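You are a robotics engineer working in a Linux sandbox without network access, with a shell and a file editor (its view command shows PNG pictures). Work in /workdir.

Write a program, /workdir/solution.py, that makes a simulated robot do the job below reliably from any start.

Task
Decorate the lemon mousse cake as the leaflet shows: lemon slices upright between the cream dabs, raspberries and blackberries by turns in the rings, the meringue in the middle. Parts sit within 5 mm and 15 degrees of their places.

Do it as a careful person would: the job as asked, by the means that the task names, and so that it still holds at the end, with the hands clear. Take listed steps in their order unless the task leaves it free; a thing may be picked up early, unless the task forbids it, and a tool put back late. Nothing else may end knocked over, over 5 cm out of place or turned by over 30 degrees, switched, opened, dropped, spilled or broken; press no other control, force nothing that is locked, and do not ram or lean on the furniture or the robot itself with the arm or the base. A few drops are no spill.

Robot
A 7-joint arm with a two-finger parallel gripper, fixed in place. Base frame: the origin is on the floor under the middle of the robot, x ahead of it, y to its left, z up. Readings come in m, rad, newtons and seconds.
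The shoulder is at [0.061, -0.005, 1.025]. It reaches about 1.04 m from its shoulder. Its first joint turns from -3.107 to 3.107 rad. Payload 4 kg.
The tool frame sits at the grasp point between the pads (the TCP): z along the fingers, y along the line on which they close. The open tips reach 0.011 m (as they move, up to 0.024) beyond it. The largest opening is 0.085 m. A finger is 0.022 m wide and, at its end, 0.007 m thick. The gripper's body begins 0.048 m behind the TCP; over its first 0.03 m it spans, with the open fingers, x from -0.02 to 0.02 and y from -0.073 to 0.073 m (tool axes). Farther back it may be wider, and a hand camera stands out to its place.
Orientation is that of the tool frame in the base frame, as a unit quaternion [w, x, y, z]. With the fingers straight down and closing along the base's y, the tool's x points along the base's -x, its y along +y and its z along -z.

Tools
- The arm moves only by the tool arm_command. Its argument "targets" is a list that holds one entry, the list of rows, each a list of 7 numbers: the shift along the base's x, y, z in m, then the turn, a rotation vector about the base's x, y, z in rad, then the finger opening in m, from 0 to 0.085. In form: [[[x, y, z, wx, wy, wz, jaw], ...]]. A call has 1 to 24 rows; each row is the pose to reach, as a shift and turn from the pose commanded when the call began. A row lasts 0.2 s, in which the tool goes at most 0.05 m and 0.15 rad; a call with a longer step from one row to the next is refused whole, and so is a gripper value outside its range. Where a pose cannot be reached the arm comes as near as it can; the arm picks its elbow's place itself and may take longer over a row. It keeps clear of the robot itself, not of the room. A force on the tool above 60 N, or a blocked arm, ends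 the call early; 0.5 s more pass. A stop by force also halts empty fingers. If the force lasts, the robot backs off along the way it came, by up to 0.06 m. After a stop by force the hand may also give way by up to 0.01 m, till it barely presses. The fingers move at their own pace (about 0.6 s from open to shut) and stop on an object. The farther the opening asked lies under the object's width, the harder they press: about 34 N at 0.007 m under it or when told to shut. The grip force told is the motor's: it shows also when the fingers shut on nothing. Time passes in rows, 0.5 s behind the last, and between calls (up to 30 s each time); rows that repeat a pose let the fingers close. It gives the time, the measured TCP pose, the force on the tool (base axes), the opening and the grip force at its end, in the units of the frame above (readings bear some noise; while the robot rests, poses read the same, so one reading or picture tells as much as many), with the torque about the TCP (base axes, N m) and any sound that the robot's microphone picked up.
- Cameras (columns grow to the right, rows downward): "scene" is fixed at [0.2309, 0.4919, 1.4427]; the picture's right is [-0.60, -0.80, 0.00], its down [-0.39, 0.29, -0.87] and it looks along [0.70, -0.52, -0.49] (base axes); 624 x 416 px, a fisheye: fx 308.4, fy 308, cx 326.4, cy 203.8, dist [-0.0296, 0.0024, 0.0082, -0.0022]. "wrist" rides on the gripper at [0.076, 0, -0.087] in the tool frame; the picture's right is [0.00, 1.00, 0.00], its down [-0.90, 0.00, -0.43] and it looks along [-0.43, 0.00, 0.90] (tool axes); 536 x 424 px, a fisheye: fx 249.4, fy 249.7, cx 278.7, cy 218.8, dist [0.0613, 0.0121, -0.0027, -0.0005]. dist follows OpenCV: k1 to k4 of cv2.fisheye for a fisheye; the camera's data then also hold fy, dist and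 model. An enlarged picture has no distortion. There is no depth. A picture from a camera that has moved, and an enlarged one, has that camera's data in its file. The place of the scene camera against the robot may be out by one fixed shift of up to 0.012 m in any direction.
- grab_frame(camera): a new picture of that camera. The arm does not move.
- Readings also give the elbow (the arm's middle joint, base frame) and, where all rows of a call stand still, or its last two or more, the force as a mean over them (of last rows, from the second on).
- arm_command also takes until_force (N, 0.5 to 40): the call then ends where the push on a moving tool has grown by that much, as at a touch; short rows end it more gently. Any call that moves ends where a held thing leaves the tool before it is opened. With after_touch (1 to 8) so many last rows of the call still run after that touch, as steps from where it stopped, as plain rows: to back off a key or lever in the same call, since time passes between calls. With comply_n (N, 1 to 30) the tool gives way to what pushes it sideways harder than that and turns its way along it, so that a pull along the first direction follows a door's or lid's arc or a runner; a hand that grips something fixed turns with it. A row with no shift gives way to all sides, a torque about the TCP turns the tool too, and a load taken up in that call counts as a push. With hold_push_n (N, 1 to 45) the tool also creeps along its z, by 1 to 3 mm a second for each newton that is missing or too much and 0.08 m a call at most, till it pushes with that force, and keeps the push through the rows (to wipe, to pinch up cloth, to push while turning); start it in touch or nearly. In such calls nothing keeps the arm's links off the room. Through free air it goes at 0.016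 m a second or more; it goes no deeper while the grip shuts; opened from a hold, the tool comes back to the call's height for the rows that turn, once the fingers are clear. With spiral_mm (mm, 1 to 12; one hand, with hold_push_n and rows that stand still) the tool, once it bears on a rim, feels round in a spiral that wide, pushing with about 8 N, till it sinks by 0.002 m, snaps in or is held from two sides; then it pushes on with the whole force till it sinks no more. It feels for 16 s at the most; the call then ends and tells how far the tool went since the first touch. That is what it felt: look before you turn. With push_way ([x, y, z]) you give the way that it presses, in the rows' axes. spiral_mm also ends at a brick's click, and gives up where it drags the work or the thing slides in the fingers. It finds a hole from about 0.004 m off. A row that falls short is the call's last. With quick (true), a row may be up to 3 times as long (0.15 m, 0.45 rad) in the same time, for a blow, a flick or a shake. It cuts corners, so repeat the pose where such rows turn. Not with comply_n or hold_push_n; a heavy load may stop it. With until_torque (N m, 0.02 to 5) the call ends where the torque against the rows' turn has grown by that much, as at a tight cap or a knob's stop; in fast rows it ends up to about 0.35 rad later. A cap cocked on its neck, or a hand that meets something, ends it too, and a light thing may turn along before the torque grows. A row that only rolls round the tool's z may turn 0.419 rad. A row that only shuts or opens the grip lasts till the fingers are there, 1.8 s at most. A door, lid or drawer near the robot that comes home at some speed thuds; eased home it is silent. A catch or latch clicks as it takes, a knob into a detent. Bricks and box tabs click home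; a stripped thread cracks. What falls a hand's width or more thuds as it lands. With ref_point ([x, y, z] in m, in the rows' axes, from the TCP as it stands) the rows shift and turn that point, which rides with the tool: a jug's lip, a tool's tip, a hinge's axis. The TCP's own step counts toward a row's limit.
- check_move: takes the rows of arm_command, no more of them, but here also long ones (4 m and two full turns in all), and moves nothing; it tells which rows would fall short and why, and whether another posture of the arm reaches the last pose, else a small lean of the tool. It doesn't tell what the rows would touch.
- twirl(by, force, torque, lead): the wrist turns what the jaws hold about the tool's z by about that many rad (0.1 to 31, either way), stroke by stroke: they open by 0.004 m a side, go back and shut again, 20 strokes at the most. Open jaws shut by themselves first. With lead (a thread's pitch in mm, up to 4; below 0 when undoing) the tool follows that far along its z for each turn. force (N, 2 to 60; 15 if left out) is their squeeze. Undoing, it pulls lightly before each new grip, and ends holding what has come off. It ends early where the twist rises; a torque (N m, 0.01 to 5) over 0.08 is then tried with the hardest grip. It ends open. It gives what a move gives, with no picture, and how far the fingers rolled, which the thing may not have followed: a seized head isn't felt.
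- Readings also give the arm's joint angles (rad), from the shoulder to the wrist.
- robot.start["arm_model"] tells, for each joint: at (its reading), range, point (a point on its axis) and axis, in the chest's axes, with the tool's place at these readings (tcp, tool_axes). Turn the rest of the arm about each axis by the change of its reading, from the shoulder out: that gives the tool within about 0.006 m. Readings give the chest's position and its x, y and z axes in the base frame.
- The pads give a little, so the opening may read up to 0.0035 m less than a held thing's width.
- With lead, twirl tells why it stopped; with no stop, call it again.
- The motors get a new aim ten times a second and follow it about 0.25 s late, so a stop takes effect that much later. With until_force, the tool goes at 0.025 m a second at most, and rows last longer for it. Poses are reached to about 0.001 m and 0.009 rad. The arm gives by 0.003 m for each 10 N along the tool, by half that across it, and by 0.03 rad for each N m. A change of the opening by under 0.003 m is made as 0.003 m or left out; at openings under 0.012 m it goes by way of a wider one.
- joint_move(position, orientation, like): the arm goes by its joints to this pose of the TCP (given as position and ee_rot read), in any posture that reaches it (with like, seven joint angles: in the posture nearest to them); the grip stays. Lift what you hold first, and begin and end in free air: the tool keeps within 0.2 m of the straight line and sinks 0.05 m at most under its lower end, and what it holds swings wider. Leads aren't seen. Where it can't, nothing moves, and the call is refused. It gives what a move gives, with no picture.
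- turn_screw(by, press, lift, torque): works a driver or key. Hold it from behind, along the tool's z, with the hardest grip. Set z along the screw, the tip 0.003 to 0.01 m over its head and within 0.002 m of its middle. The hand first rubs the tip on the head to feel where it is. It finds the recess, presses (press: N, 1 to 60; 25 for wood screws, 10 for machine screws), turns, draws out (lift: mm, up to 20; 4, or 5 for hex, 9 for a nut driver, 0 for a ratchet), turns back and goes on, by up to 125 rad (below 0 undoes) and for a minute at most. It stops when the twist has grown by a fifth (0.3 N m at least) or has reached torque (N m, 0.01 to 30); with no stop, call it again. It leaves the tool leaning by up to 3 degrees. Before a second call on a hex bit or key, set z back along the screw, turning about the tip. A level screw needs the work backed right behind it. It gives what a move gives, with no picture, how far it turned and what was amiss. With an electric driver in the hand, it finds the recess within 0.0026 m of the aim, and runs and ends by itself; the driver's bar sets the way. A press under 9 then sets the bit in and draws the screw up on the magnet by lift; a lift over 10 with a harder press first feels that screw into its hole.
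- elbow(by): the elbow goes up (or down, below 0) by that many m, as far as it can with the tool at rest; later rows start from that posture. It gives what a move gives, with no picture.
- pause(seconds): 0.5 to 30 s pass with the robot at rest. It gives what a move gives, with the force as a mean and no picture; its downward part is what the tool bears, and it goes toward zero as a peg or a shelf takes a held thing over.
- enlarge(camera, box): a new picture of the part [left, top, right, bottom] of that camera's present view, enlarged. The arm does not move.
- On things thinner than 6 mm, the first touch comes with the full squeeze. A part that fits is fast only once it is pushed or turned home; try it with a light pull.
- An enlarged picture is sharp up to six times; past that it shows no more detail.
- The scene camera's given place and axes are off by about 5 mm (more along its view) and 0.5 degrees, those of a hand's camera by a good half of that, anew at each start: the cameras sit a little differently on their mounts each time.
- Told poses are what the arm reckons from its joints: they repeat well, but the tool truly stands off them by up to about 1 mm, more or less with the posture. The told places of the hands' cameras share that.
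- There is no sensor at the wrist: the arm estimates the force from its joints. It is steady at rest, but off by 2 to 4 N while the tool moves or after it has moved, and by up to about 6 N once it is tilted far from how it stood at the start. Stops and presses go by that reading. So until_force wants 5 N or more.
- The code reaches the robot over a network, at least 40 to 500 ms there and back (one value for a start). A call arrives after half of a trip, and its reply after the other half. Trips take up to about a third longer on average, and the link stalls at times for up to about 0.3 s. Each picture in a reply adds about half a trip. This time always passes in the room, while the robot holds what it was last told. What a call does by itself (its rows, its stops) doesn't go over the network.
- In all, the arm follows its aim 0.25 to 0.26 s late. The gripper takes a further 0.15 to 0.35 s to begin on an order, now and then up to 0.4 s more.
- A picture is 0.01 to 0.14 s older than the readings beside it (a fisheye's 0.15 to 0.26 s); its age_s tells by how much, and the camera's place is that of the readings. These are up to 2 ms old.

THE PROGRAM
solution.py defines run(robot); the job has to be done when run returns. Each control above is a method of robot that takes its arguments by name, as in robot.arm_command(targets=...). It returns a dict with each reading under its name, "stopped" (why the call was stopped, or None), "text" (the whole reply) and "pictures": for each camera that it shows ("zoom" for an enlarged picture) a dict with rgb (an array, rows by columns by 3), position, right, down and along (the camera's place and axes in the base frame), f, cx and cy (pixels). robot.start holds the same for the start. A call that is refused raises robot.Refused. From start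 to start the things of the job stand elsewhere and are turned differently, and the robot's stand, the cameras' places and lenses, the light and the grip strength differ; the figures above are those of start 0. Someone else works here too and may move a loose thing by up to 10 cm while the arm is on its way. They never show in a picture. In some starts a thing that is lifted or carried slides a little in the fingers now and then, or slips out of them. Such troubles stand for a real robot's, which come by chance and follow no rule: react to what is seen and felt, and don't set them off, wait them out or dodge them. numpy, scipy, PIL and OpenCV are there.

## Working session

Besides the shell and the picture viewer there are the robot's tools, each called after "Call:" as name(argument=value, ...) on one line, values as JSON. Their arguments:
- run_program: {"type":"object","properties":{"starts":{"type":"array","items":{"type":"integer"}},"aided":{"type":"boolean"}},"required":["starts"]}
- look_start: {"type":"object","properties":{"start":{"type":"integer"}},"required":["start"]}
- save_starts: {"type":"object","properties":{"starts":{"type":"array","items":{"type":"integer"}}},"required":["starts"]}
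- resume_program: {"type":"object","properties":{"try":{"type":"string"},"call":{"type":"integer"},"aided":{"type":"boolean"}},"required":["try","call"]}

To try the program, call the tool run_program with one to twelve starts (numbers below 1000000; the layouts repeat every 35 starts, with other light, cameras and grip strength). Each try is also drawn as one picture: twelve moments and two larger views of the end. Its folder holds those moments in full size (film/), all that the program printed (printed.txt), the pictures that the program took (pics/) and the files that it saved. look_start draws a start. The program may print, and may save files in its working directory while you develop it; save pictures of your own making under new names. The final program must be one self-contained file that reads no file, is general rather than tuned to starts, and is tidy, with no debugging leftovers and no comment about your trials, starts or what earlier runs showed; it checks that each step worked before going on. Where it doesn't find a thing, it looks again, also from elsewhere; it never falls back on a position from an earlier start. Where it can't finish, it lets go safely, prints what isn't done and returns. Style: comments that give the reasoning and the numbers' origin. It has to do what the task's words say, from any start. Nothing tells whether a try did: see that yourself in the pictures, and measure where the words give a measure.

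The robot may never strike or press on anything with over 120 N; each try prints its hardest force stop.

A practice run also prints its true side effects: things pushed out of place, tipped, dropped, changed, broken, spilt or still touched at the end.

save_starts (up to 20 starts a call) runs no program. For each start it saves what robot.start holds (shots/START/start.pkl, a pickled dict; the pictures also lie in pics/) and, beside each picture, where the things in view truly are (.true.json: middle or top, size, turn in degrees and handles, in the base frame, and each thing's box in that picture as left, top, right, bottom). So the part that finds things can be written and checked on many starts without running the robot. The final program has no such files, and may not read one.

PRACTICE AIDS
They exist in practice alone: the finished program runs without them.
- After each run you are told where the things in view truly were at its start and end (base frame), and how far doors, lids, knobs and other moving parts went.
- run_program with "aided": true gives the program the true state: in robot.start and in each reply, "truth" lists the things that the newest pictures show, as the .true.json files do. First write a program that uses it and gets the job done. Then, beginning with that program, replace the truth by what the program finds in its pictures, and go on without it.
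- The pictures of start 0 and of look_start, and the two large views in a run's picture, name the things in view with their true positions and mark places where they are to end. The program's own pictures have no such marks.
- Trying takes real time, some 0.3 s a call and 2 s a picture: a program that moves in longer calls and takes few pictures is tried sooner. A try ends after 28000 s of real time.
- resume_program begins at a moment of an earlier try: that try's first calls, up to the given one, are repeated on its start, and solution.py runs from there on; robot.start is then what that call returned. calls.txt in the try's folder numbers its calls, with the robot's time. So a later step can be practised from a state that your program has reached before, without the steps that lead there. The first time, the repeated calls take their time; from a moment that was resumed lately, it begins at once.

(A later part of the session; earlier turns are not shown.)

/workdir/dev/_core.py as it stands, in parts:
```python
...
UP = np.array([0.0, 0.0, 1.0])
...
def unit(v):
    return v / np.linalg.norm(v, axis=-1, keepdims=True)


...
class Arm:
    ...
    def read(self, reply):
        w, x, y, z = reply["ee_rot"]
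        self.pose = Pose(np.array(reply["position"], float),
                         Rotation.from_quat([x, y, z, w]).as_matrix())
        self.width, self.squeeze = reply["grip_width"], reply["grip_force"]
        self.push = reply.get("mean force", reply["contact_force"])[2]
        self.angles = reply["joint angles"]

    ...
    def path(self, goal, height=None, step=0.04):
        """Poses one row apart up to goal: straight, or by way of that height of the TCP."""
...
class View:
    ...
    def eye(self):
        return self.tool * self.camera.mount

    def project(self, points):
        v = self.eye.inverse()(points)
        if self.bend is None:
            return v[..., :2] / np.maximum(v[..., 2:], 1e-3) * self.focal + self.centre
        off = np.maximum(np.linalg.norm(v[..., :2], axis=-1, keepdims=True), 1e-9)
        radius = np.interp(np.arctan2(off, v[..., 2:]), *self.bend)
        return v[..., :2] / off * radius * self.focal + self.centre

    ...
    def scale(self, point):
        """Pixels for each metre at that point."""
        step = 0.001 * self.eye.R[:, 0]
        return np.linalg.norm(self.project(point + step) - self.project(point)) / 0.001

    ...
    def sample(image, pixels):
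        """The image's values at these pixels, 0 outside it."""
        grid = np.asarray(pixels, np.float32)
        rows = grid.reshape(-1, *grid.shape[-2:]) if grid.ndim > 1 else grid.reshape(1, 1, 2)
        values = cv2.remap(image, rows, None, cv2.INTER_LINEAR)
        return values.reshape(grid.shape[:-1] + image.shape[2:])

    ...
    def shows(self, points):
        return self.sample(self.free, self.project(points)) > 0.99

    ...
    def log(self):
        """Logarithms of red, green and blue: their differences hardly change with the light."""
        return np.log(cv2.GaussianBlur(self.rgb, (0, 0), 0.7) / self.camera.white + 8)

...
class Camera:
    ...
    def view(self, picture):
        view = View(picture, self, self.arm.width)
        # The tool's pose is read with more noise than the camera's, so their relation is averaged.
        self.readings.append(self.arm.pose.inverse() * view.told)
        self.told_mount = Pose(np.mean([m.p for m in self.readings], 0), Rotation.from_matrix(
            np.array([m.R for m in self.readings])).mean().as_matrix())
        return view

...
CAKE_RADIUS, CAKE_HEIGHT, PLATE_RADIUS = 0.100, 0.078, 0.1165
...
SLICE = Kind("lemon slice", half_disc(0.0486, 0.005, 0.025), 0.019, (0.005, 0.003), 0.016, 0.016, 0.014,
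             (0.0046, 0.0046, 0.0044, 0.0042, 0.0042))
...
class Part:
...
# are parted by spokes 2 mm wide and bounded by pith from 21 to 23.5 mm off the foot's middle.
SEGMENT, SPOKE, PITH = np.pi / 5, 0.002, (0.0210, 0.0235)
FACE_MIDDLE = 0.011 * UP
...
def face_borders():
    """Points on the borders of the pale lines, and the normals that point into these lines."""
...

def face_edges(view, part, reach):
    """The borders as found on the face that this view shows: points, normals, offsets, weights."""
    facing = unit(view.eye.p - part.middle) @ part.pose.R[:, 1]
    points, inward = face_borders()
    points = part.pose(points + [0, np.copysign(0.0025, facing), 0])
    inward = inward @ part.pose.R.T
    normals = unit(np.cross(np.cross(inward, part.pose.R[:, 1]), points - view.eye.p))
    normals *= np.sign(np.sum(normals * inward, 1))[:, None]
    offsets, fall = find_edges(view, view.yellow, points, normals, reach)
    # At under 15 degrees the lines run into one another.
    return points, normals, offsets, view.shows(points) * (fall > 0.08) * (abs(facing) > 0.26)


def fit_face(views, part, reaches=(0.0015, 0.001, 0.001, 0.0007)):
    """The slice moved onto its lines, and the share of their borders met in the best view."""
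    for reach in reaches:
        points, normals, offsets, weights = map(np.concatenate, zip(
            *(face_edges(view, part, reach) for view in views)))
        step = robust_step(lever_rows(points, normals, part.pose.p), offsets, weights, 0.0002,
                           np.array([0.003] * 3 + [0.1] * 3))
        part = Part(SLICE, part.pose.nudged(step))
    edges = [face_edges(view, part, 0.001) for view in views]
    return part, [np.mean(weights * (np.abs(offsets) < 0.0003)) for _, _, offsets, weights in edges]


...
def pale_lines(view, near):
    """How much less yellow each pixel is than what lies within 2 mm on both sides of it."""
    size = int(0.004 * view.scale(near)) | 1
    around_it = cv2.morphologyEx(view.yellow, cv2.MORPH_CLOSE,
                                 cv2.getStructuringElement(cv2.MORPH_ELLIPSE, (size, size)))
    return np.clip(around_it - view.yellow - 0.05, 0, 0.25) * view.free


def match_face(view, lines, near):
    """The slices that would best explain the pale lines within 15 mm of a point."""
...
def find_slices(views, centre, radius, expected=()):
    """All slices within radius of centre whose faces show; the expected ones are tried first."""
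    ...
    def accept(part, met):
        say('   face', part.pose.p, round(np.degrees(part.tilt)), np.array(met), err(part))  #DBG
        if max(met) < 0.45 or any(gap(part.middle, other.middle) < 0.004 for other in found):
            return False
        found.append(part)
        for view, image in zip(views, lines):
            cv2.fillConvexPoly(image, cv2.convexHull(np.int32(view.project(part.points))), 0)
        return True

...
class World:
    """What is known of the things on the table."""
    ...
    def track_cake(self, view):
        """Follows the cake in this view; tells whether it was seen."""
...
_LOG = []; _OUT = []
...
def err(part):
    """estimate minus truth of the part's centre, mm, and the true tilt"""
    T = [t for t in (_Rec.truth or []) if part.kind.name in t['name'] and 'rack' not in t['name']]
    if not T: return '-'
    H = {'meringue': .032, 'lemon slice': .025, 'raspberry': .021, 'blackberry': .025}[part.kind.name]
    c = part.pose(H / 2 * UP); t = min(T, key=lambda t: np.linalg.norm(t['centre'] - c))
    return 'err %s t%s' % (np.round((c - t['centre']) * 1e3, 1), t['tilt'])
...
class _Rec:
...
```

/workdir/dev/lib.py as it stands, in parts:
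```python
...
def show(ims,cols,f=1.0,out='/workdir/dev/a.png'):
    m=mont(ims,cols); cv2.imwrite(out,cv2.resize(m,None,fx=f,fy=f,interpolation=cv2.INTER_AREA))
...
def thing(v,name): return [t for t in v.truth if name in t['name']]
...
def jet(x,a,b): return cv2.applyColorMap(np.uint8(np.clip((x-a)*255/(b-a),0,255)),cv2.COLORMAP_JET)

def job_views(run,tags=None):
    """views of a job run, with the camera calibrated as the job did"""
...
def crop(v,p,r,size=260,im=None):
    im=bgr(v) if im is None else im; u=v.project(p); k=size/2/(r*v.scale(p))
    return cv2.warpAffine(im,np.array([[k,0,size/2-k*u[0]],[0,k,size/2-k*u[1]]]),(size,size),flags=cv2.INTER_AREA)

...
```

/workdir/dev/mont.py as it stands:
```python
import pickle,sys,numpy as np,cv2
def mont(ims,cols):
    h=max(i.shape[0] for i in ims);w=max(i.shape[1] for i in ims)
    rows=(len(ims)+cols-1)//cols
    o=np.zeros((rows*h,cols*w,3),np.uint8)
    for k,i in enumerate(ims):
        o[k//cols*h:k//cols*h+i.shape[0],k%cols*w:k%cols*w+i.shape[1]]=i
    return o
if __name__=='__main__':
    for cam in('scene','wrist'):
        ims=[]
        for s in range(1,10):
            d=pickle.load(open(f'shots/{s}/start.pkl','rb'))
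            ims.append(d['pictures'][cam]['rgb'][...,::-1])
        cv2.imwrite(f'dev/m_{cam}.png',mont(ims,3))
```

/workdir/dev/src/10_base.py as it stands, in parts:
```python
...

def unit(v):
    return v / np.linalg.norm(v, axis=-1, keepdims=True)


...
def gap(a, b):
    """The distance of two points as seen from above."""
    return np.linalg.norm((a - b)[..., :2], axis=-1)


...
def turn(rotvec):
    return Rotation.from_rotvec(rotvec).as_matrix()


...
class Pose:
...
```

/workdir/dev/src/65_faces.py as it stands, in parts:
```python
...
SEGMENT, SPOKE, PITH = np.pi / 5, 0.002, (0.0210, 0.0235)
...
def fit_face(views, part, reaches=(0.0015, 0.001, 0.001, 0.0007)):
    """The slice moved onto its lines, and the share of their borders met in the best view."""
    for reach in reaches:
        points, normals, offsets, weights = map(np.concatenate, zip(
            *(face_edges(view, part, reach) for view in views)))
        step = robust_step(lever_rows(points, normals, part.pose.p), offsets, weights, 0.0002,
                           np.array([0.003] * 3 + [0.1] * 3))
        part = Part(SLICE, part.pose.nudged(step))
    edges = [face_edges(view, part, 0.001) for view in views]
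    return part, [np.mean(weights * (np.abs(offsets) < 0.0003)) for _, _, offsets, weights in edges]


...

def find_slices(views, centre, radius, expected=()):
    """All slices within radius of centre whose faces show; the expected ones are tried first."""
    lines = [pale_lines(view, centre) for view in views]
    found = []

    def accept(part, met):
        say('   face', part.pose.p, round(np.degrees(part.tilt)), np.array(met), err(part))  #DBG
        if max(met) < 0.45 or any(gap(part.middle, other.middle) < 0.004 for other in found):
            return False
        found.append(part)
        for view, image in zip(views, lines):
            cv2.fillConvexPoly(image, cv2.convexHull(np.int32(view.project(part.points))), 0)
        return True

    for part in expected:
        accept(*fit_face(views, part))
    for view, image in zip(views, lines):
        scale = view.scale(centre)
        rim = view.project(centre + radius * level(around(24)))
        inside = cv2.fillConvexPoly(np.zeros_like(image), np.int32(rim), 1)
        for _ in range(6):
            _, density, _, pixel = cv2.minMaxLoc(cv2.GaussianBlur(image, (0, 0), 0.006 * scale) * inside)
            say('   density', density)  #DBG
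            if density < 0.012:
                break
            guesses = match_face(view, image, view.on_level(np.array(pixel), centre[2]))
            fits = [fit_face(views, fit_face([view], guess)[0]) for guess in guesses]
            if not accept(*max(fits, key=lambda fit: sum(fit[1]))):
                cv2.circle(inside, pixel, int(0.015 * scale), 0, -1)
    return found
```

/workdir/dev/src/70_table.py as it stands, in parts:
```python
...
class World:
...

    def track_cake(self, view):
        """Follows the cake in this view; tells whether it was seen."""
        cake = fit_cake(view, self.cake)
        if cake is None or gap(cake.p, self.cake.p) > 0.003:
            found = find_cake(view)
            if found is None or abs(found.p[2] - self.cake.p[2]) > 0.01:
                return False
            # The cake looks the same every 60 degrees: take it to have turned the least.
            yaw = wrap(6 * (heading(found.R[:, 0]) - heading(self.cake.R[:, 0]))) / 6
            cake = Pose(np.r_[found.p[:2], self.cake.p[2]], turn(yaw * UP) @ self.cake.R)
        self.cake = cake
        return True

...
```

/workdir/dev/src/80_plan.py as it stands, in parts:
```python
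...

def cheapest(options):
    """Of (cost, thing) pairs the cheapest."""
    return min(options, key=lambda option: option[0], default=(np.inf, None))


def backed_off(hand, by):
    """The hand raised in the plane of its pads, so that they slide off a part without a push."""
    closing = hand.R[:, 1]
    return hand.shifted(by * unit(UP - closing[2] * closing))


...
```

```bash
cd /workdir/dev && python - <<'E'
p='src/65_faces.py'; s=open(p).read()
s=s.replace("(0.0210, 0.0235)","(0.02125, 0.02375)")
s=s.replace('''    edges = [face_edges(view, part, 0.001) for view in views]
    return part, [np.mean(weights * (np.abs(offsets) < 0.0003)) for _, _, offsets, weights in edges]
''','''    return part, [face_likeness(view, part) for view in views]
''')
s=s.replace('''def face_edges(view, part, reach):
    """The borders as found on the face that this view shows: points, normals, offsets, weights."""
    facing = unit(view.eye.p - part.middle) @ part.pose.R[:, 1]
    points, inward = face_borders()
    points = part.pose(points + [0, np.copysign(0.0025, facing), 0])
    inward = inward @ part.pose.R.T
''','''def shown_face(view, part):
    """The borders on the face that is turned to the camera, and which of them show."""
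    facing = unit(view.eye.p - part.middle) @ part.pose.R[:, 1]
    points, inward = face_borders()
    points = part.pose(points + [0, np.copysign(0.0025, facing), 0])
    # At under 15 degrees the lines run into one another.
    return points, inward @ part.pose.R.T, view.shows(points) & (abs(facing) > 0.26)


def face_likeness(view, part):
    """The correlation of picture and pattern, leaving out the foot, which is often hidden."""
    points, inward, shown = shown_face(view, part)
    upper = shown & (face_borders()[0][:, 2] > 0.008)
    pale, yellow = (view.sample(view.yellow, view.project(points + by * inward))[upper]
                    for by in (0.001, -0.001))
    contrast = yellow - pale
    return contrast.sum() / np.sqrt(np.sum(contrast ** 2 + 0.05 ** 2) * max(len(contrast), 60) + 1e-9)


def face_edges(view, part, reach):
    """The borders as the picture has them: points, normals, offsets, weights."""
    points, inward, shown = shown_face(view, part)
''')
s=s.replace('''    # At under 15 degrees the lines run into one another.
    return points, normals, offsets, view.shows(points) * (fall > 0.08) * (abs(facing) > 0.26)''','''    return points, normals, offsets, 1.0 * shown * (fall > 0.08)''')
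s=s.replace("max(met) < 0.45","max(met) < 0.7")
s=s.replace('''            cv2.fillConvexPoly(image, cv2.convexHull(np.int32(view.project(part.points))), 0)
''','''            outline = cv2.convexHull(np.int32(view.project(part.points)))
            cv2.fillConvexPoly(image, outline, 0)
            cv2.polylines(image, [outline], True, 0, int(0.004 * view.scale(centre)))
''')
s=s.replace("err(part))  #DBG\n        if max","err(part))  #DBG\n        _LOG.append((part, met))  #DBG\n        if max")
open(p,'w').write(s)
E
cat > t_face.py <<'E'
from lib import *
import _core,time
from multiprocessing import Pool
def one(run):
    cam,V,cake=job_views(run,['inspect']); w=World(cake,cam.arm.shoulder); rows=[]; miss=[]
    for a,b in list(zip(V[::2],V[1::2]))[::2]:
        w.track_cake(b); _core._Rec.truth=b.truth; _core._LOG.clear()
        F=find_slices([a,b],w.cake.p+0.01*UP,0.115); T=thing(b,'lemon slice')
        for part,met in _core._LOG:
            c=part.pose(.0125*UP); t=min(T,key=lambda t:np.linalg.norm(t['centre']-c)); e=(c-t['centre'])*1e3
            rows.append((max(met),min(met),*e,np.degrees(part.tilt)-t['tilt'],t['tilt']))
        for t in T:
            if t['centre'][2]>0.8 and not any(np.linalg.norm(f.pose(.0125*UP)-t['centre'])<.006 for f in F): miss.append((b.n,t['centre'],t['tilt']))
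    return run,rows,miss
if __name__=='__main__':
  runs=[os.path.basename(r) for a in sys.argv[1:] for r in sorted(glob.glob(f'/workdir/runs/{a}*')) if 'start8' not in r or '017' not in r]
  R=[]
  with Pool(2) as p:
    for run,rows,miss in p.imap(one,runs): print(run,len(rows),'missed',miss); R+=rows
  R=np.array(R); good=(np.linalg.norm(R[:,2:5],axis=1)<6)&(abs(R[:,5])<10)
  print('good',good.sum(),np.percentile(R[good,0],[0,1,5,25,50]),'bad',(~good).sum(),np.percentile(R[~good,0],[50,90,99,100]))
  for name,m in(('one view',good&(R[:,1]<.3)),('two views',good&(R[:,1]>.6))): print(name,m.sum(),R[m,2:6].mean(0),R[m,2:6].std(0),abs(R[m,2:6]).max(0))
  print(R[~good&(R[:,0]>.65)])
E
time OMP_NUM_THREADS=1 python t_face.py 017 018
```

```text
017_start11 24 missed [(188, [0.538, 0.372, 0.827], 95), (240, [0.538, 0.372, 0.827], 95)]
017_start5 24 missed [(240, [0.552, 0.308, 0.841], 0)]
017_start6 24 missed []
018_start10 65 missed [(113, [0.35, 0.439, 0.83], 0), (186, [0.478, 0.478, 0.83], 0), (254, [0.478, 0.478, 0.83], 0), (254, [0.429, 0.524, 0.83], 0), (364, [0.478, 0.478, 0.83], 0), (364, [0.429, 0.524, 0.83], 0), (434, [0.429, 0.524, 0.83], 0), (505, [0.478, 0.478, 0.83], 0), (505, [0.429, 0.524, 0.83], 0)]
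018_start12 50 missed [(118, [0.596, 0.291, 0.83], 0), (186, [0.552, 0.341, 0.83], 0), (186, [0.596, 0.291, 0.83], 0), (186, [0.662, 0.301, 0.83], 0), (259, [0.596, 0.291, 0.83], 0), (259, [0.662, 0.301, 0.83], 0), (259, [0.64, 0.416, 0.83], 0), (259, [0.575, 0.403, 0.83], 0), (334, [0.596, 0.291, 0.83], 0), (334, [0.662, 0.301, 0.83], 0), (334, [0.64, 0.416, 0.83], 0), (334, [0.575, 0.403, 0.83], 0), (438, [0.596, 0.291, 0.83], 0), (438, [0.662, 0.301, 0.83], 0), (438, [0.64, 0.416, 0.83], 0), (438, [0.575, 0.403, 0.83], 0)]
018_start13 64 missed [(209, [0.593, 0.404, 0.83], 0), (277, [0.518, 0.315, 0.83], 0), (277, [0.593, 0.404, 0.83], 0), (347, [0.542, 0.449, 0.83], 0), (417, [0.518, 0.315, 0.83], 0), (417, [0.593, 0.404, 0.83], 0), (417, [0.542, 0.449, 0.83], 0), (489, [0.518, 0.315, 0.83], 0), (489, [0.593, 0.404, 0.83], 0)]
018_start14 67 missed [(124, [0.427, 0.384, 0.83], 0), (124, [0.458, 0.326, 0.831], 1), (192, [0.458, 0.326, 0.83], 0), (192, [0.525, 0.323, 0.83], 0), (260, [0.427, 0.384, 0.83], 0), (260, [0.561, 0.379, 0.83], 0), (331, [0.458, 0.326, 0.83], 0), (331, [0.525, 0.323, 0.83], 0), (458, [0.427, 0.384, 0.83], 0), (458, [0.458, 0.326, 0.83], 0), (622, [0.458, 0.326, 0.83], 0), (622, [0.561, 0.379, 0.83], 0), (622, [0.53, 0.439, 0.83], 0)]
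018_start15 64 missed [(113, [0.544, 0.236, 0.83], 0), (349, [0.544, 0.236, 0.83], 0), (349, [0.64, 0.302, 0.83], 0), (349, [0.601, 0.357, 0.83], 0), (448, [0.64, 0.302, 0.83], 0), (448, [0.601, 0.357, 0.83], 0), (524, [0.507, 0.29, 0.83], 0), (524, [0.544, 0.236, 0.83], 0), (524, [0.64, 0.302, 0.83], 0), (524, [0.601, 0.357, 0.83], 0)]
018_start16 55 missed [(114, [0.461, 0.442, 0.83], 0), (183, [0.461, 0.442, 0.83], 0), (183, [0.505, 0.392, 0.83], 0), (183, [0.571, 0.401, 0.83], 0), (183, [0.593, 0.464, 0.83], 0), (251, [0.461, 0.442, 0.83], 0), (251, [0.505, 0.392, 0.83], 0), (251, [0.571, 0.401, 0.83], 0), (251, [0.593, 0.464, 0.83], 0), (251, [0.485, 0.505, 0.83], 0), (329, [0.461, 0.442, 0.83], 0), (329, [0.571, 0.401, 0.83], 0), (329, [0.593, 0.464, 0.83], 0), (329, [0.485, 0.505, 0.83], 0), (404, [0.461, 0.442, 0.83], 0), (404, [0.505, 0.392, 0.83], 0), (404, [0.571, 0.401, 0.83], 0), (404, [0.593, 0.464, 0.83], 0), (404, [0.485, 0.505, 0.83], 0), (654, [0.461, 0.442, 0.83], 0), (654, [0.505, 0.392, 0.83], 0), (654, [0.571, 0.401, 0.83], 0), (654, [0.593, 0.464, 0.83], 0), (654, [0.485, 0.505, 0.83], 0)]
018_start18 84 missed [(113, [0.413, 0.349, 0.83], 0), (181, [0.364, 0.394, 0.83], 0), (181, [0.413, 0.349, 0.83], 0), (181, [0.491, 0.433, 0.83], 0), (249, [0.413, 0.349, 0.83], 0), (249, [0.491, 0.433, 0.83], 0), (249, [0.442, 0.477, 0.83], 0), (327, [0.413, 0.349, 0.83], 0), (327, [0.442, 0.477, 0.83], 0), (436, [0.413, 0.349, 0.83], 0), (436, [0.478, 0.367, 0.83], 0), (436, [0.442, 0.477, 0.83], 0), (516, [0.478, 0.367, 0.83], 0), (516, [0.442, 0.477, 0.83], 0)]
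018_start19 62 missed [(114, [0.456, 0.45, 0.83], 0), (183, [0.456, 0.45, 0.83], 0), (183, [0.567, 0.415, 0.83], 0), (183, [0.587, 0.481, 0.83], 0), (251, [0.456, 0.45, 0.83], 0), (251, [0.475, 0.514, 0.83], 0), (355, [0.456, 0.45, 0.83], 0), (355, [0.567, 0.415, 0.83], 0), (355, [0.475, 0.514, 0.83], 0), (459, [0.456, 0.45, 0.83], 0), (459, [0.567, 0.415, 0.83], 0), (459, [0.475, 0.514, 0.83], 0), (594, [0.456, 0.45, 0.83], 0), (594, [0.567, 0.415, 0.83], 0), (594, [0.475, 0.514, 0.83], 0)]
018_start25 53 missed [(117, [0.522, 0.187, 0.83], 0), (209, [0.478, 0.238, 0.83], 0), (209, [0.522, 0.187, 0.83], 0), (329, [0.522, 0.187, 0.83], 0), (329, [0.564, 0.315, 0.83], 0), (488, [0.478, 0.238, 0.83], 0), (488, [0.522, 0.187, 0.83], 0), (488, [0.564, 0.315, 0.83], 0), (563, [0.564, 0.315, 0.83], 0)]
018_start3 64 missed [(114, [0.527, 0.319, 0.83], 0), (114, [0.572, 0.271, 0.83], 0), (182, [0.572, 0.271, 0.83], 0), (182, [0.637, 0.285, 0.83], 0), (250, [0.572, 0.271, 0.83], 0), (250, [0.637, 0.285, 0.83], 0), (250, [0.611, 0.399, 0.83], 0), (250, [0.545, 0.383, 0.83], 0), (330, [0.572, 0.271, 0.83], 0), (330, [0.637, 0.285, 0.83], 0), (330, [0.611, 0.399, 0.83], 0), (330, [0.545, 0.383, 0.83], 0), (435, [0.572, 0.271, 0.83], 0), (435, [0.637, 0.285, 0.83], 0), (435, [0.611, 0.399, 0.83], 0), (435, [0.545, 0.383, 0.83], 0), (574, [0.572, 0.271, 0.83], 0), (574, [0.637, 0.285, 0.83], 0), (574, [0.611, 0.399, 0.83], 0), (574, [0.545, 0.383, 0.83], 0)]
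018_start7 70 missed [(191, [0.455, 0.152, 0.83], 0), (259, [0.576, 0.208, 0.83], 0), (259, [0.52, 0.248, 0.83], 0), (329, [0.576, 0.208, 0.83], 0), (329, [0.52, 0.248, 0.83], 0), (469, [0.576, 0.208, 0.83], 0), (469, [0.52, 0.248, 0.83], 0), (536, [0.576, 0.208, 0.83], 0), (536, [0.52, 0.248, 0.83], 0)]
018_start8 68 missed [(185, [0.575, 0.333, 0.83], 0), (185, [0.637, 0.361, 0.83], 0), (258, [0.637, 0.361, 0.83], 0), (258, [0.587, 0.467, 0.83], 0), (258, [0.526, 0.439, 0.83], 0), (328, [0.637, 0.361, 0.83], 0), (328, [0.587, 0.467, 0.83], 0), (328, [0.526, 0.439, 0.83], 0), (395, [0.575, 0.333, 0.83], 0), (395, [0.637, 0.361, 0.83], 0), (395, [0.587, 0.467, 0.83], 0), (395, [0.526, 0.439, 0.83], 0), (642, [0.637, 0.361, 0.83], 0), (642, [0.587, 0.467, 0.83], 0), (642, [0.526, 0.439, 0.83], 0)]
good 126 [0.8327 0.8386 0.8566 0.9058 0.9385] bad 712 [0.4183 0.9102 0.9462 0.9569]
one view 18 [-1.0549 -0.2825 -0.4172  0.9579] [1.2674 1.2162 0.6913 0.4973] [3.5578 2.9246 1.3802 2.0439]
two views 108 [-0.0738  0.057   0.6342  0.7179] [0.767  0.6897 0.5016 0.4174] [1.6881 1.7966 2.1678 1.8853]
[[  0.948    0.9186  -5.743  ...   0.9745  -7.7984  95.    ]
 [  0.6704   0.      29.5272 ...  75.618  -60.246  174.    ]
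 [  0.9432   0.9187  -6.043  ...   0.336   -8.9765  95.    ]
 ...
 [  0.8623   0.142    0.6619 ...  -8.1148 124.8964   0.    ]
 [  0.9262   0.0933  -0.8209 ... -11.1261 117.1283   0.    ]
 [  0.7627   0.231    3.7769 ...  -7.8295  97.3854   0.    ]]
real	0m41.525s
user	1m16.032s
sys	0m1.233s
```

```bash
cd /workdir/dev && python - <<'E'
p='src/65_faces.py'; s=open(p).read()
s=s.replace('''    return part, [face_likeness(view, part) for view in views]
''','''    edges = [face_edges(view, part, 0.0007) for view in views]
    return part, sum(weights @ np.exp(-(offsets / 0.00025) ** 2) for *_, offsets, weights in edges)
''')
s=s.replace('"""The slice moved onto its lines, and the share of their borders met in the best view."""','"""The slice moved onto its lines, and how many points on their borders it meets."""')
s=s.replace('''    def accept(part, met):
''','''    def accept(part):
        met = [face_likeness(view, part) for view in views]
''')
s=s.replace("accept(*fit_face(views, part))","accept(fit_face(views, part)[0])")
s=s.replace("accept(*max(fits, key=lambda fit: sum(fit[1])))","accept(max(fits, key=lambda fit: fit[1])[0])")
open(p,'w').write(s)
p='t_face.py'; s=open(p).read()
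s=s.replace("print(run,len(rows),'missed',miss)","(print(run,len(rows),'missed',len(miss),miss[:2]) if miss else 0)").replace("print(R[~good&(R[:,0]>.65)])","print(np.round(R[~good&(R[:,0]>.65)][:25],2))")
open(p,'w').write(s)
E
time OMP_NUM_THREADS=1 python t_face.py 017 018
```

```text
017_start11 24 missed 2 [(188, [0.538, 0.372, 0.827], 95), (240, [0.538, 0.372, 0.827], 95)]
018_start12 33 missed 2 [(186, [0.552, 0.341, 0.83], 0), (334, [0.596, 0.291, 0.83], 0)]
018_start14 57 missed 2 [(192, [0.525, 0.323, 0.83], 0), (331, [0.525, 0.323, 0.83], 0)]
018_start15 45 missed 1 [(113, [0.544, 0.236, 0.83], 0)]
018_start16 47 missed 10 [(183, [0.571, 0.401, 0.83], 0), (183, [0.593, 0.464, 0.83], 0)]
018_start18 84 missed 2 [(436, [0.478, 0.367, 0.83], 0), (516, [0.478, 0.367, 0.83], 0)]
018_start19 41 missed 1 [(459, [0.475, 0.514, 0.83], 0)]
018_start3 41 missed 3 [(114, [0.527, 0.319, 0.83], 0), (250, [0.527, 0.319, 0.83], 0)]
018_start8 58 missed 4 [(258, [0.587, 0.467, 0.83], 0), (328, [0.587, 0.467, 0.83], 0)]
good 332 [0.8048 0.8147 0.8339 0.8689 0.9121] bad 334 [0.3933 0.6146 0.8927 0.948 ]
one view 225 [-0.3182 -0.2215  0.0959  1.0362] [1.0149 0.9888 1.2693 0.6932] [3.5485 3.5726 3.7433 2.924 ]
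two views 107 [-0.0744  0.051   0.6297  0.708 ] [0.7705 0.6901 0.5019 0.4047] [1.688  1.7966 2.1678 1.8853]
[[  0.95   0.92  -5.74  -4.5    0.98  -7.81  95.  ]
 [  0.67   0.    29.53  10.87  75.62 -60.25 174.  ]
 [  0.94   0.92  -6.05  -4.43   0.33  -8.99  95.  ]
 [  0.85   0.8    7.85   2.85  -1.81  36.92   0.  ]
 [  0.74   0.1   -4.31  -5.51 -13.53 116.66   0.  ]
 [  0.68   0.2   -2.47   4.87  -7.5   98.65   0.  ]
 [  0.9    0.88  -3.76   6.85  -2.05  36.3    0.  ]
 [  0.89   0.88  -3.85   6.88  -2.36  35.97   0.  ]
 [  0.75   0.02  -0.48  -4.16  -5.57  96.66   0.  ]
 [  0.85   0.1   -2.77   1.23  -8.18 125.5    0.  ]
 [  0.89   0.03  -3.08  -2.97 -13.18 121.36   0.  ]
 [  0.81   0.15   5.24   1.93  -6.71 101.07   0.  ]
 [  0.84   0.13   3.09  -8.02 -12.66 113.15   0.  ]
 [  0.85   0.09  -2.56   1.13  -8.33 125.78   0.  ]
 [  0.84   0.15   3.52  -7.19 -11.02 112.64   0.  ]
 [  0.85   0.12  -2.4    1.11  -8.34 126.     0.  ]
 [  0.85   0.14   3.56  -7.14 -11.05 112.6    0.  ]
 [  0.84   0.12  -2.66   1.08  -8.31 126.59   0.  ]
 [  0.89   0.02  -2.95  -3.02 -12.41 121.83   0.  ]
 [  0.89   0.86  -5.67   4.68  -2.03  36.58   0.  ]
 [  0.89   0.87  -5.49   4.42  -2.4   36.3    0.  ]
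 [  0.89   0.19   2.65   2.81 -14.04 121.37   0.  ]
 [  0.75   0.23   2.16   4.61   5.6    4.3    0.  ]
 [  0.75  -0.01   1.98   4.18   5.09   4.85   0.  ]
 [  0.72   0.25   2.93   4.66   6.04   3.96   0.  ]]
real	0m35.401s
user	1m6.898s
sys	0m1.170s
```

```bash
cd /workdir/dev && cat > t_f2.py <<'E'
from lib import *
import _core
ims=[]
for run,n,c in (('018_start16',183,[0.571, 0.401, 0.83]),('018_start16',183,[0.593, 0.464, 0.83]),('018_start3',114,[0.527, 0.319, 0.83]),('017_start11',188,[0.538, 0.372, 0.827])):
    cam,V,cake=job_views(run,['inspect']); i=[v.n for v in V].index(n); views=V[i-1:i+1]; _core._Rec.truth=views[1].truth; c=np.array(c)
    print(run,n)
    for v in views:
        L=pale_lines(v,c); ims+=[crop(v,c,.035,200),crop(v,c,.035,200,jet(L,0,.25))]
        for g in match_face(v,L,c):
            a,s=fit_face([v],g); b,s2=fit_face(views,a)
            if s>25: print('  ',round(np.degrees(g.tilt)),'->',round(np.degrees(a.tilt)),round(s),'->',round(np.degrees(b.tilt)),round(s2),err(b),np.round([face_likeness(x,b) for x in views],2))
show(ims,4)
E
python t_f2.py
```

```text
018_start16 183
   122 -> 122 34 -> 117 37 err [ -2.8  -3.1 -12.2] t0 [0.12 0.89]
   5 -> 1 33 -> 1 33 err [-2.8 -2.5 -3.7] t0 [0.   0.94]
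   118 -> 113 35 -> 113 36 err [ 4.1 -6.4 -9.6] t0 [0.11 0.86]
   31 -> 37 37 -> 38 36 err [ 4.9 -5.3  1.5] t0 [0.   0.88]
018_start16 183
   124 -> 127 36 -> 126 40 err [-2.7  1.2 -8.3] t0 [0.85 0.1 ]
   32 -> 36 36 -> 36 36 err [-6.6 -1.  -1.7] t0 [0.86 0.  ]
   143 -> 141 33 -> 141 35 err [-10.3   2.2 -10.2] t0 [0.68 0.12]
   68 -> 74 30 -> 73 30 err [-13.9  -0.2  -3.8] t0 [0.71 0.  ]
018_start3 114
   6 -> 4 34 -> 4 43 err [2.2 4.7 5.7] t0 [0.76 0.25]
   92 -> 91 27 -> 92 29 err [-0.8  6.5  1.6] t0 [0.74 0.17]
   96 -> 94 32 -> 96 39 err [-2.4 -2.2 -3.7] t0 [0.03 0.77]
   8 -> 2 41 -> 1 69 err [-0.5  0.9  0.7] t0 [0.78 0.88]
   130 -> 126 35 -> 125 38 err [ 2.6  0.3 -9. ] t0 [0.26 0.85]
   42 -> 35 37 -> 35 61 err [ 6.9  2.4 -1.4] t0 [0.72 0.86]
017_start11 188
   59 -> 78 74 -> 87 127 err [-5.7 -4.5  1. ] t95 [0.92 0.95]
   110 -> 86 74 -> 87 127 err [-5.7 -4.5  1. ] t95 [0.92 0.95]
   105 -> 83 74 -> 87 127 err [-5.7 -4.5  1. ] t95 [0.92 0.95]
   65 -> 78 74 -> 87 127 err [-5.7 -4.5  1. ] t95 [0.92 0.95]
   97 -> 96 74 -> 95 139 err [ 0.2  0.3 -0. ] t95 [0.91 0.99]
   145 -> 146 63 -> 141 71 err [-2.3  2.8 -2.2] t95 [0.36 0.98]
   97 -> 96 74 -> 95 139 err [ 0.2  0.3 -0. ] t95 [0.91 0.99]
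   144 -> 145 62 -> 141 71 err [-2.4  2.9 -2.5] t95 [0.34 0.98]
```

View /workdir/dev/a.png

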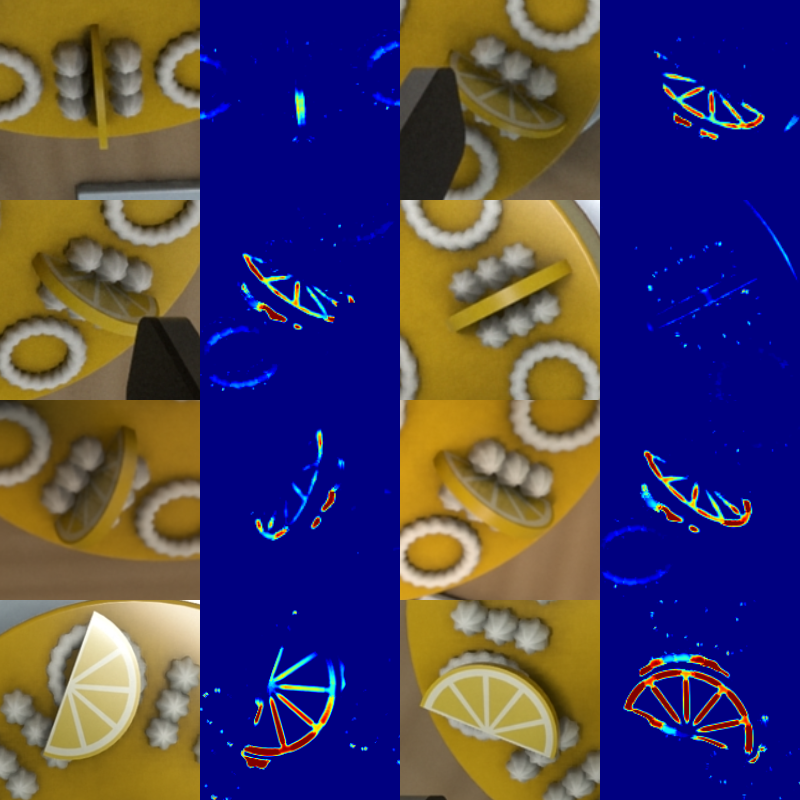

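```bash
cd /workdir/dev && python - <<'E'
p='src/65_faces.py'; s=open(p).read()
s=s.replace('''def find_slices(views, centre, radius, expected=()):
    """All slices within radius of centre whose faces show; the expected ones are tried first."""''','''def best_face(views, view, guesses, floor):
    """Of the guesses from one view the one that all views bear out best, or None."""
    fits = []
    for guess in guesses:
        first = fit_face([view], guess)[0].pose
        # The pattern repeats from segment to segment, so the guess may be one of them off.
        fits += [fit_face(views, Part(SLICE, Pose(first.p, first.R @ turn([0, by, 0]))))
                 for by in (0, SEGMENT, -SEGMENT)]
    # One view tells the distance to 4 mm; what lies deeper than that in the floor is a mirage.
    return cheapest((-met, part) for part, met in fits
                    if np.min(part.points[:, 2] - floor(part.points)) > -0.005)[1]


def find_slices(views, centre, radius, floor, expected=()):
    """All slices within radius of centre whose faces show; the expected ones are tried first.

    floor gives the height of what is under some points.
    """''')
s=s.replace('''            fits = [fit_face(views, fit_face([view], guess)[0]) for guess in guesses]
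            if not accept(max(fits, key=lambda fit: fit[1])[0]):''','''            part = best_face(views, view, guesses, floor)
            if not (part and accept(part)):''')
open(p,'w').write(s)
p='src/70_table.py'; s=open(p).read()
s=s.replace('''    def track_cake(self, view):''','''    def floor(self, points):
        return np.where(gap(points, self.cake.p) < CAKE_RADIUS - 0.004, self.cake.p[2], self.table)

    def track_cake(self, view):''')
open(p,'w').write(s)
p='src/80_plan.py'; s=open(p).read()
a=s.index("def cheapest"); b=s.index("def backed_off"); f=s[a:b]; s=s[:a]+s[b:]; open(p,'w').write(s)
p='src/10_base.py'; s=open(p).read()
s=s.replace("def unit(v):",f+"def unit(v):"); open(p,'w').write(s)
E
sed -i 's/w.cake.p+0.01\*UP,0.115)/w.cake.p+0.01*UP,0.115,w.floor)/' t_face.py; time OMP_NUM_THREADS=1 python t_face.py 017 018
```

```text
018_start3 40 missed 3 [(114, [0.527, 0.319, 0.83], 0), (250, [0.527, 0.319, 0.83], 0)]
good 356 [0.8048 0.8147 0.8329 0.8689 0.912 ] bad 283 [0.3334 0.5556 0.6672 0.75  ]
one view 242 [-0.2819 -0.2451  0.0153  1.0218] [1.1139 1.0067 1.3115 0.6715] [3.8164 3.5726 4.2392 2.924 ]
two views 114 [-0.0726  0.0687  0.6006  0.6907] [0.7516 0.6881 0.5011 0.4095] [1.688  1.798  2.1678 1.8853]
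[[  0.66   0.    26.37   9.92  67.83 -64.15 174.  ]
 [  0.75   0.23   2.16   4.61   5.6    4.3    0.  ]
 [  0.75  -0.01   1.98   4.18   5.09   4.85   0.  ]
 [  0.72   0.25   2.93   4.66   6.04   3.96   0.  ]]
real	0m48.709s
user	1m28.228s
sys	0m1.225s
```

```bash
cd /workdir/dev && python - <<'E'
from lib import *
ims=[]
for run in ('017_start5','017_start6'):
    cam,V,cake=job_views(run,['A mer','B mer','survey']); V=[v for v in V if 28<v.n<40]
    for v in V[:3:1]:
        T=thing(v,'meringue')
        if not T: continue
        c=np.array(T[0]['centre']); print(run,v.tag,v.n,T[0])
        m=np.median(v.log[...,1]); 
        ims+=[crop(v,c,.035,180),crop(v,c,.035,180,jet(v.warm,0,1)),crop(v,c,.035,180,jet(v.log[...,1],m-1,m+1))]
show(ims,6)
E
```

```text
017_start5 survey 29 {'name': 'toasted meringue', 'centre': [0.63, 0.141, 0.754], 'size': [0.031, 0.031, 0.032], 'yaw': -81.0, 'tilt': 141, 'foot_top_z': [0.728, 0.78]}
017_start5 A meringue 35 {'name': 'toasted meringue', 'centre': [0.63, 0.141, 0.754], 'size': [0.031, 0.031, 0.032], 'yaw': -81.0, 'tilt': 141, 'foot_top_z': [0.728, 0.78]}
017_start5 B meringue 37 {'name': 'toasted meringue', 'centre': [0.63, 0.141, 0.754], 'size': [0.031, 0.031, 0.032], 'yaw': -81.0, 'tilt': 141, 'foot_top_z': [0.728, 0.78]}
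017_start6 survey 29 {'name': 'toasted meringue', 'centre': [0.629, 0.155, 0.759], 'size': [0.031, 0.031, 0.032], 'yaw': 160.0, 'tilt': 124, 'foot_top_z': [0.733, 0.784]}
017_start6 A meringue 35 {'name': 'toasted meringue', 'centre': [0.629, 0.155, 0.759], 'size': [0.031, 0.031, 0.032], 'yaw': 160.0, 'tilt': 124, 'foot_top_z': [0.733, 0.784]}
017_start6 B meringue 37 {'name': 'toasted meringue', 'centre': [0.629, 0.155, 0.759], 'size': [0.031, 0.031, 0.032], 'yaw': 160.0, 'tilt': 124, 'foot_top_z': [0.733, 0.784]}
```

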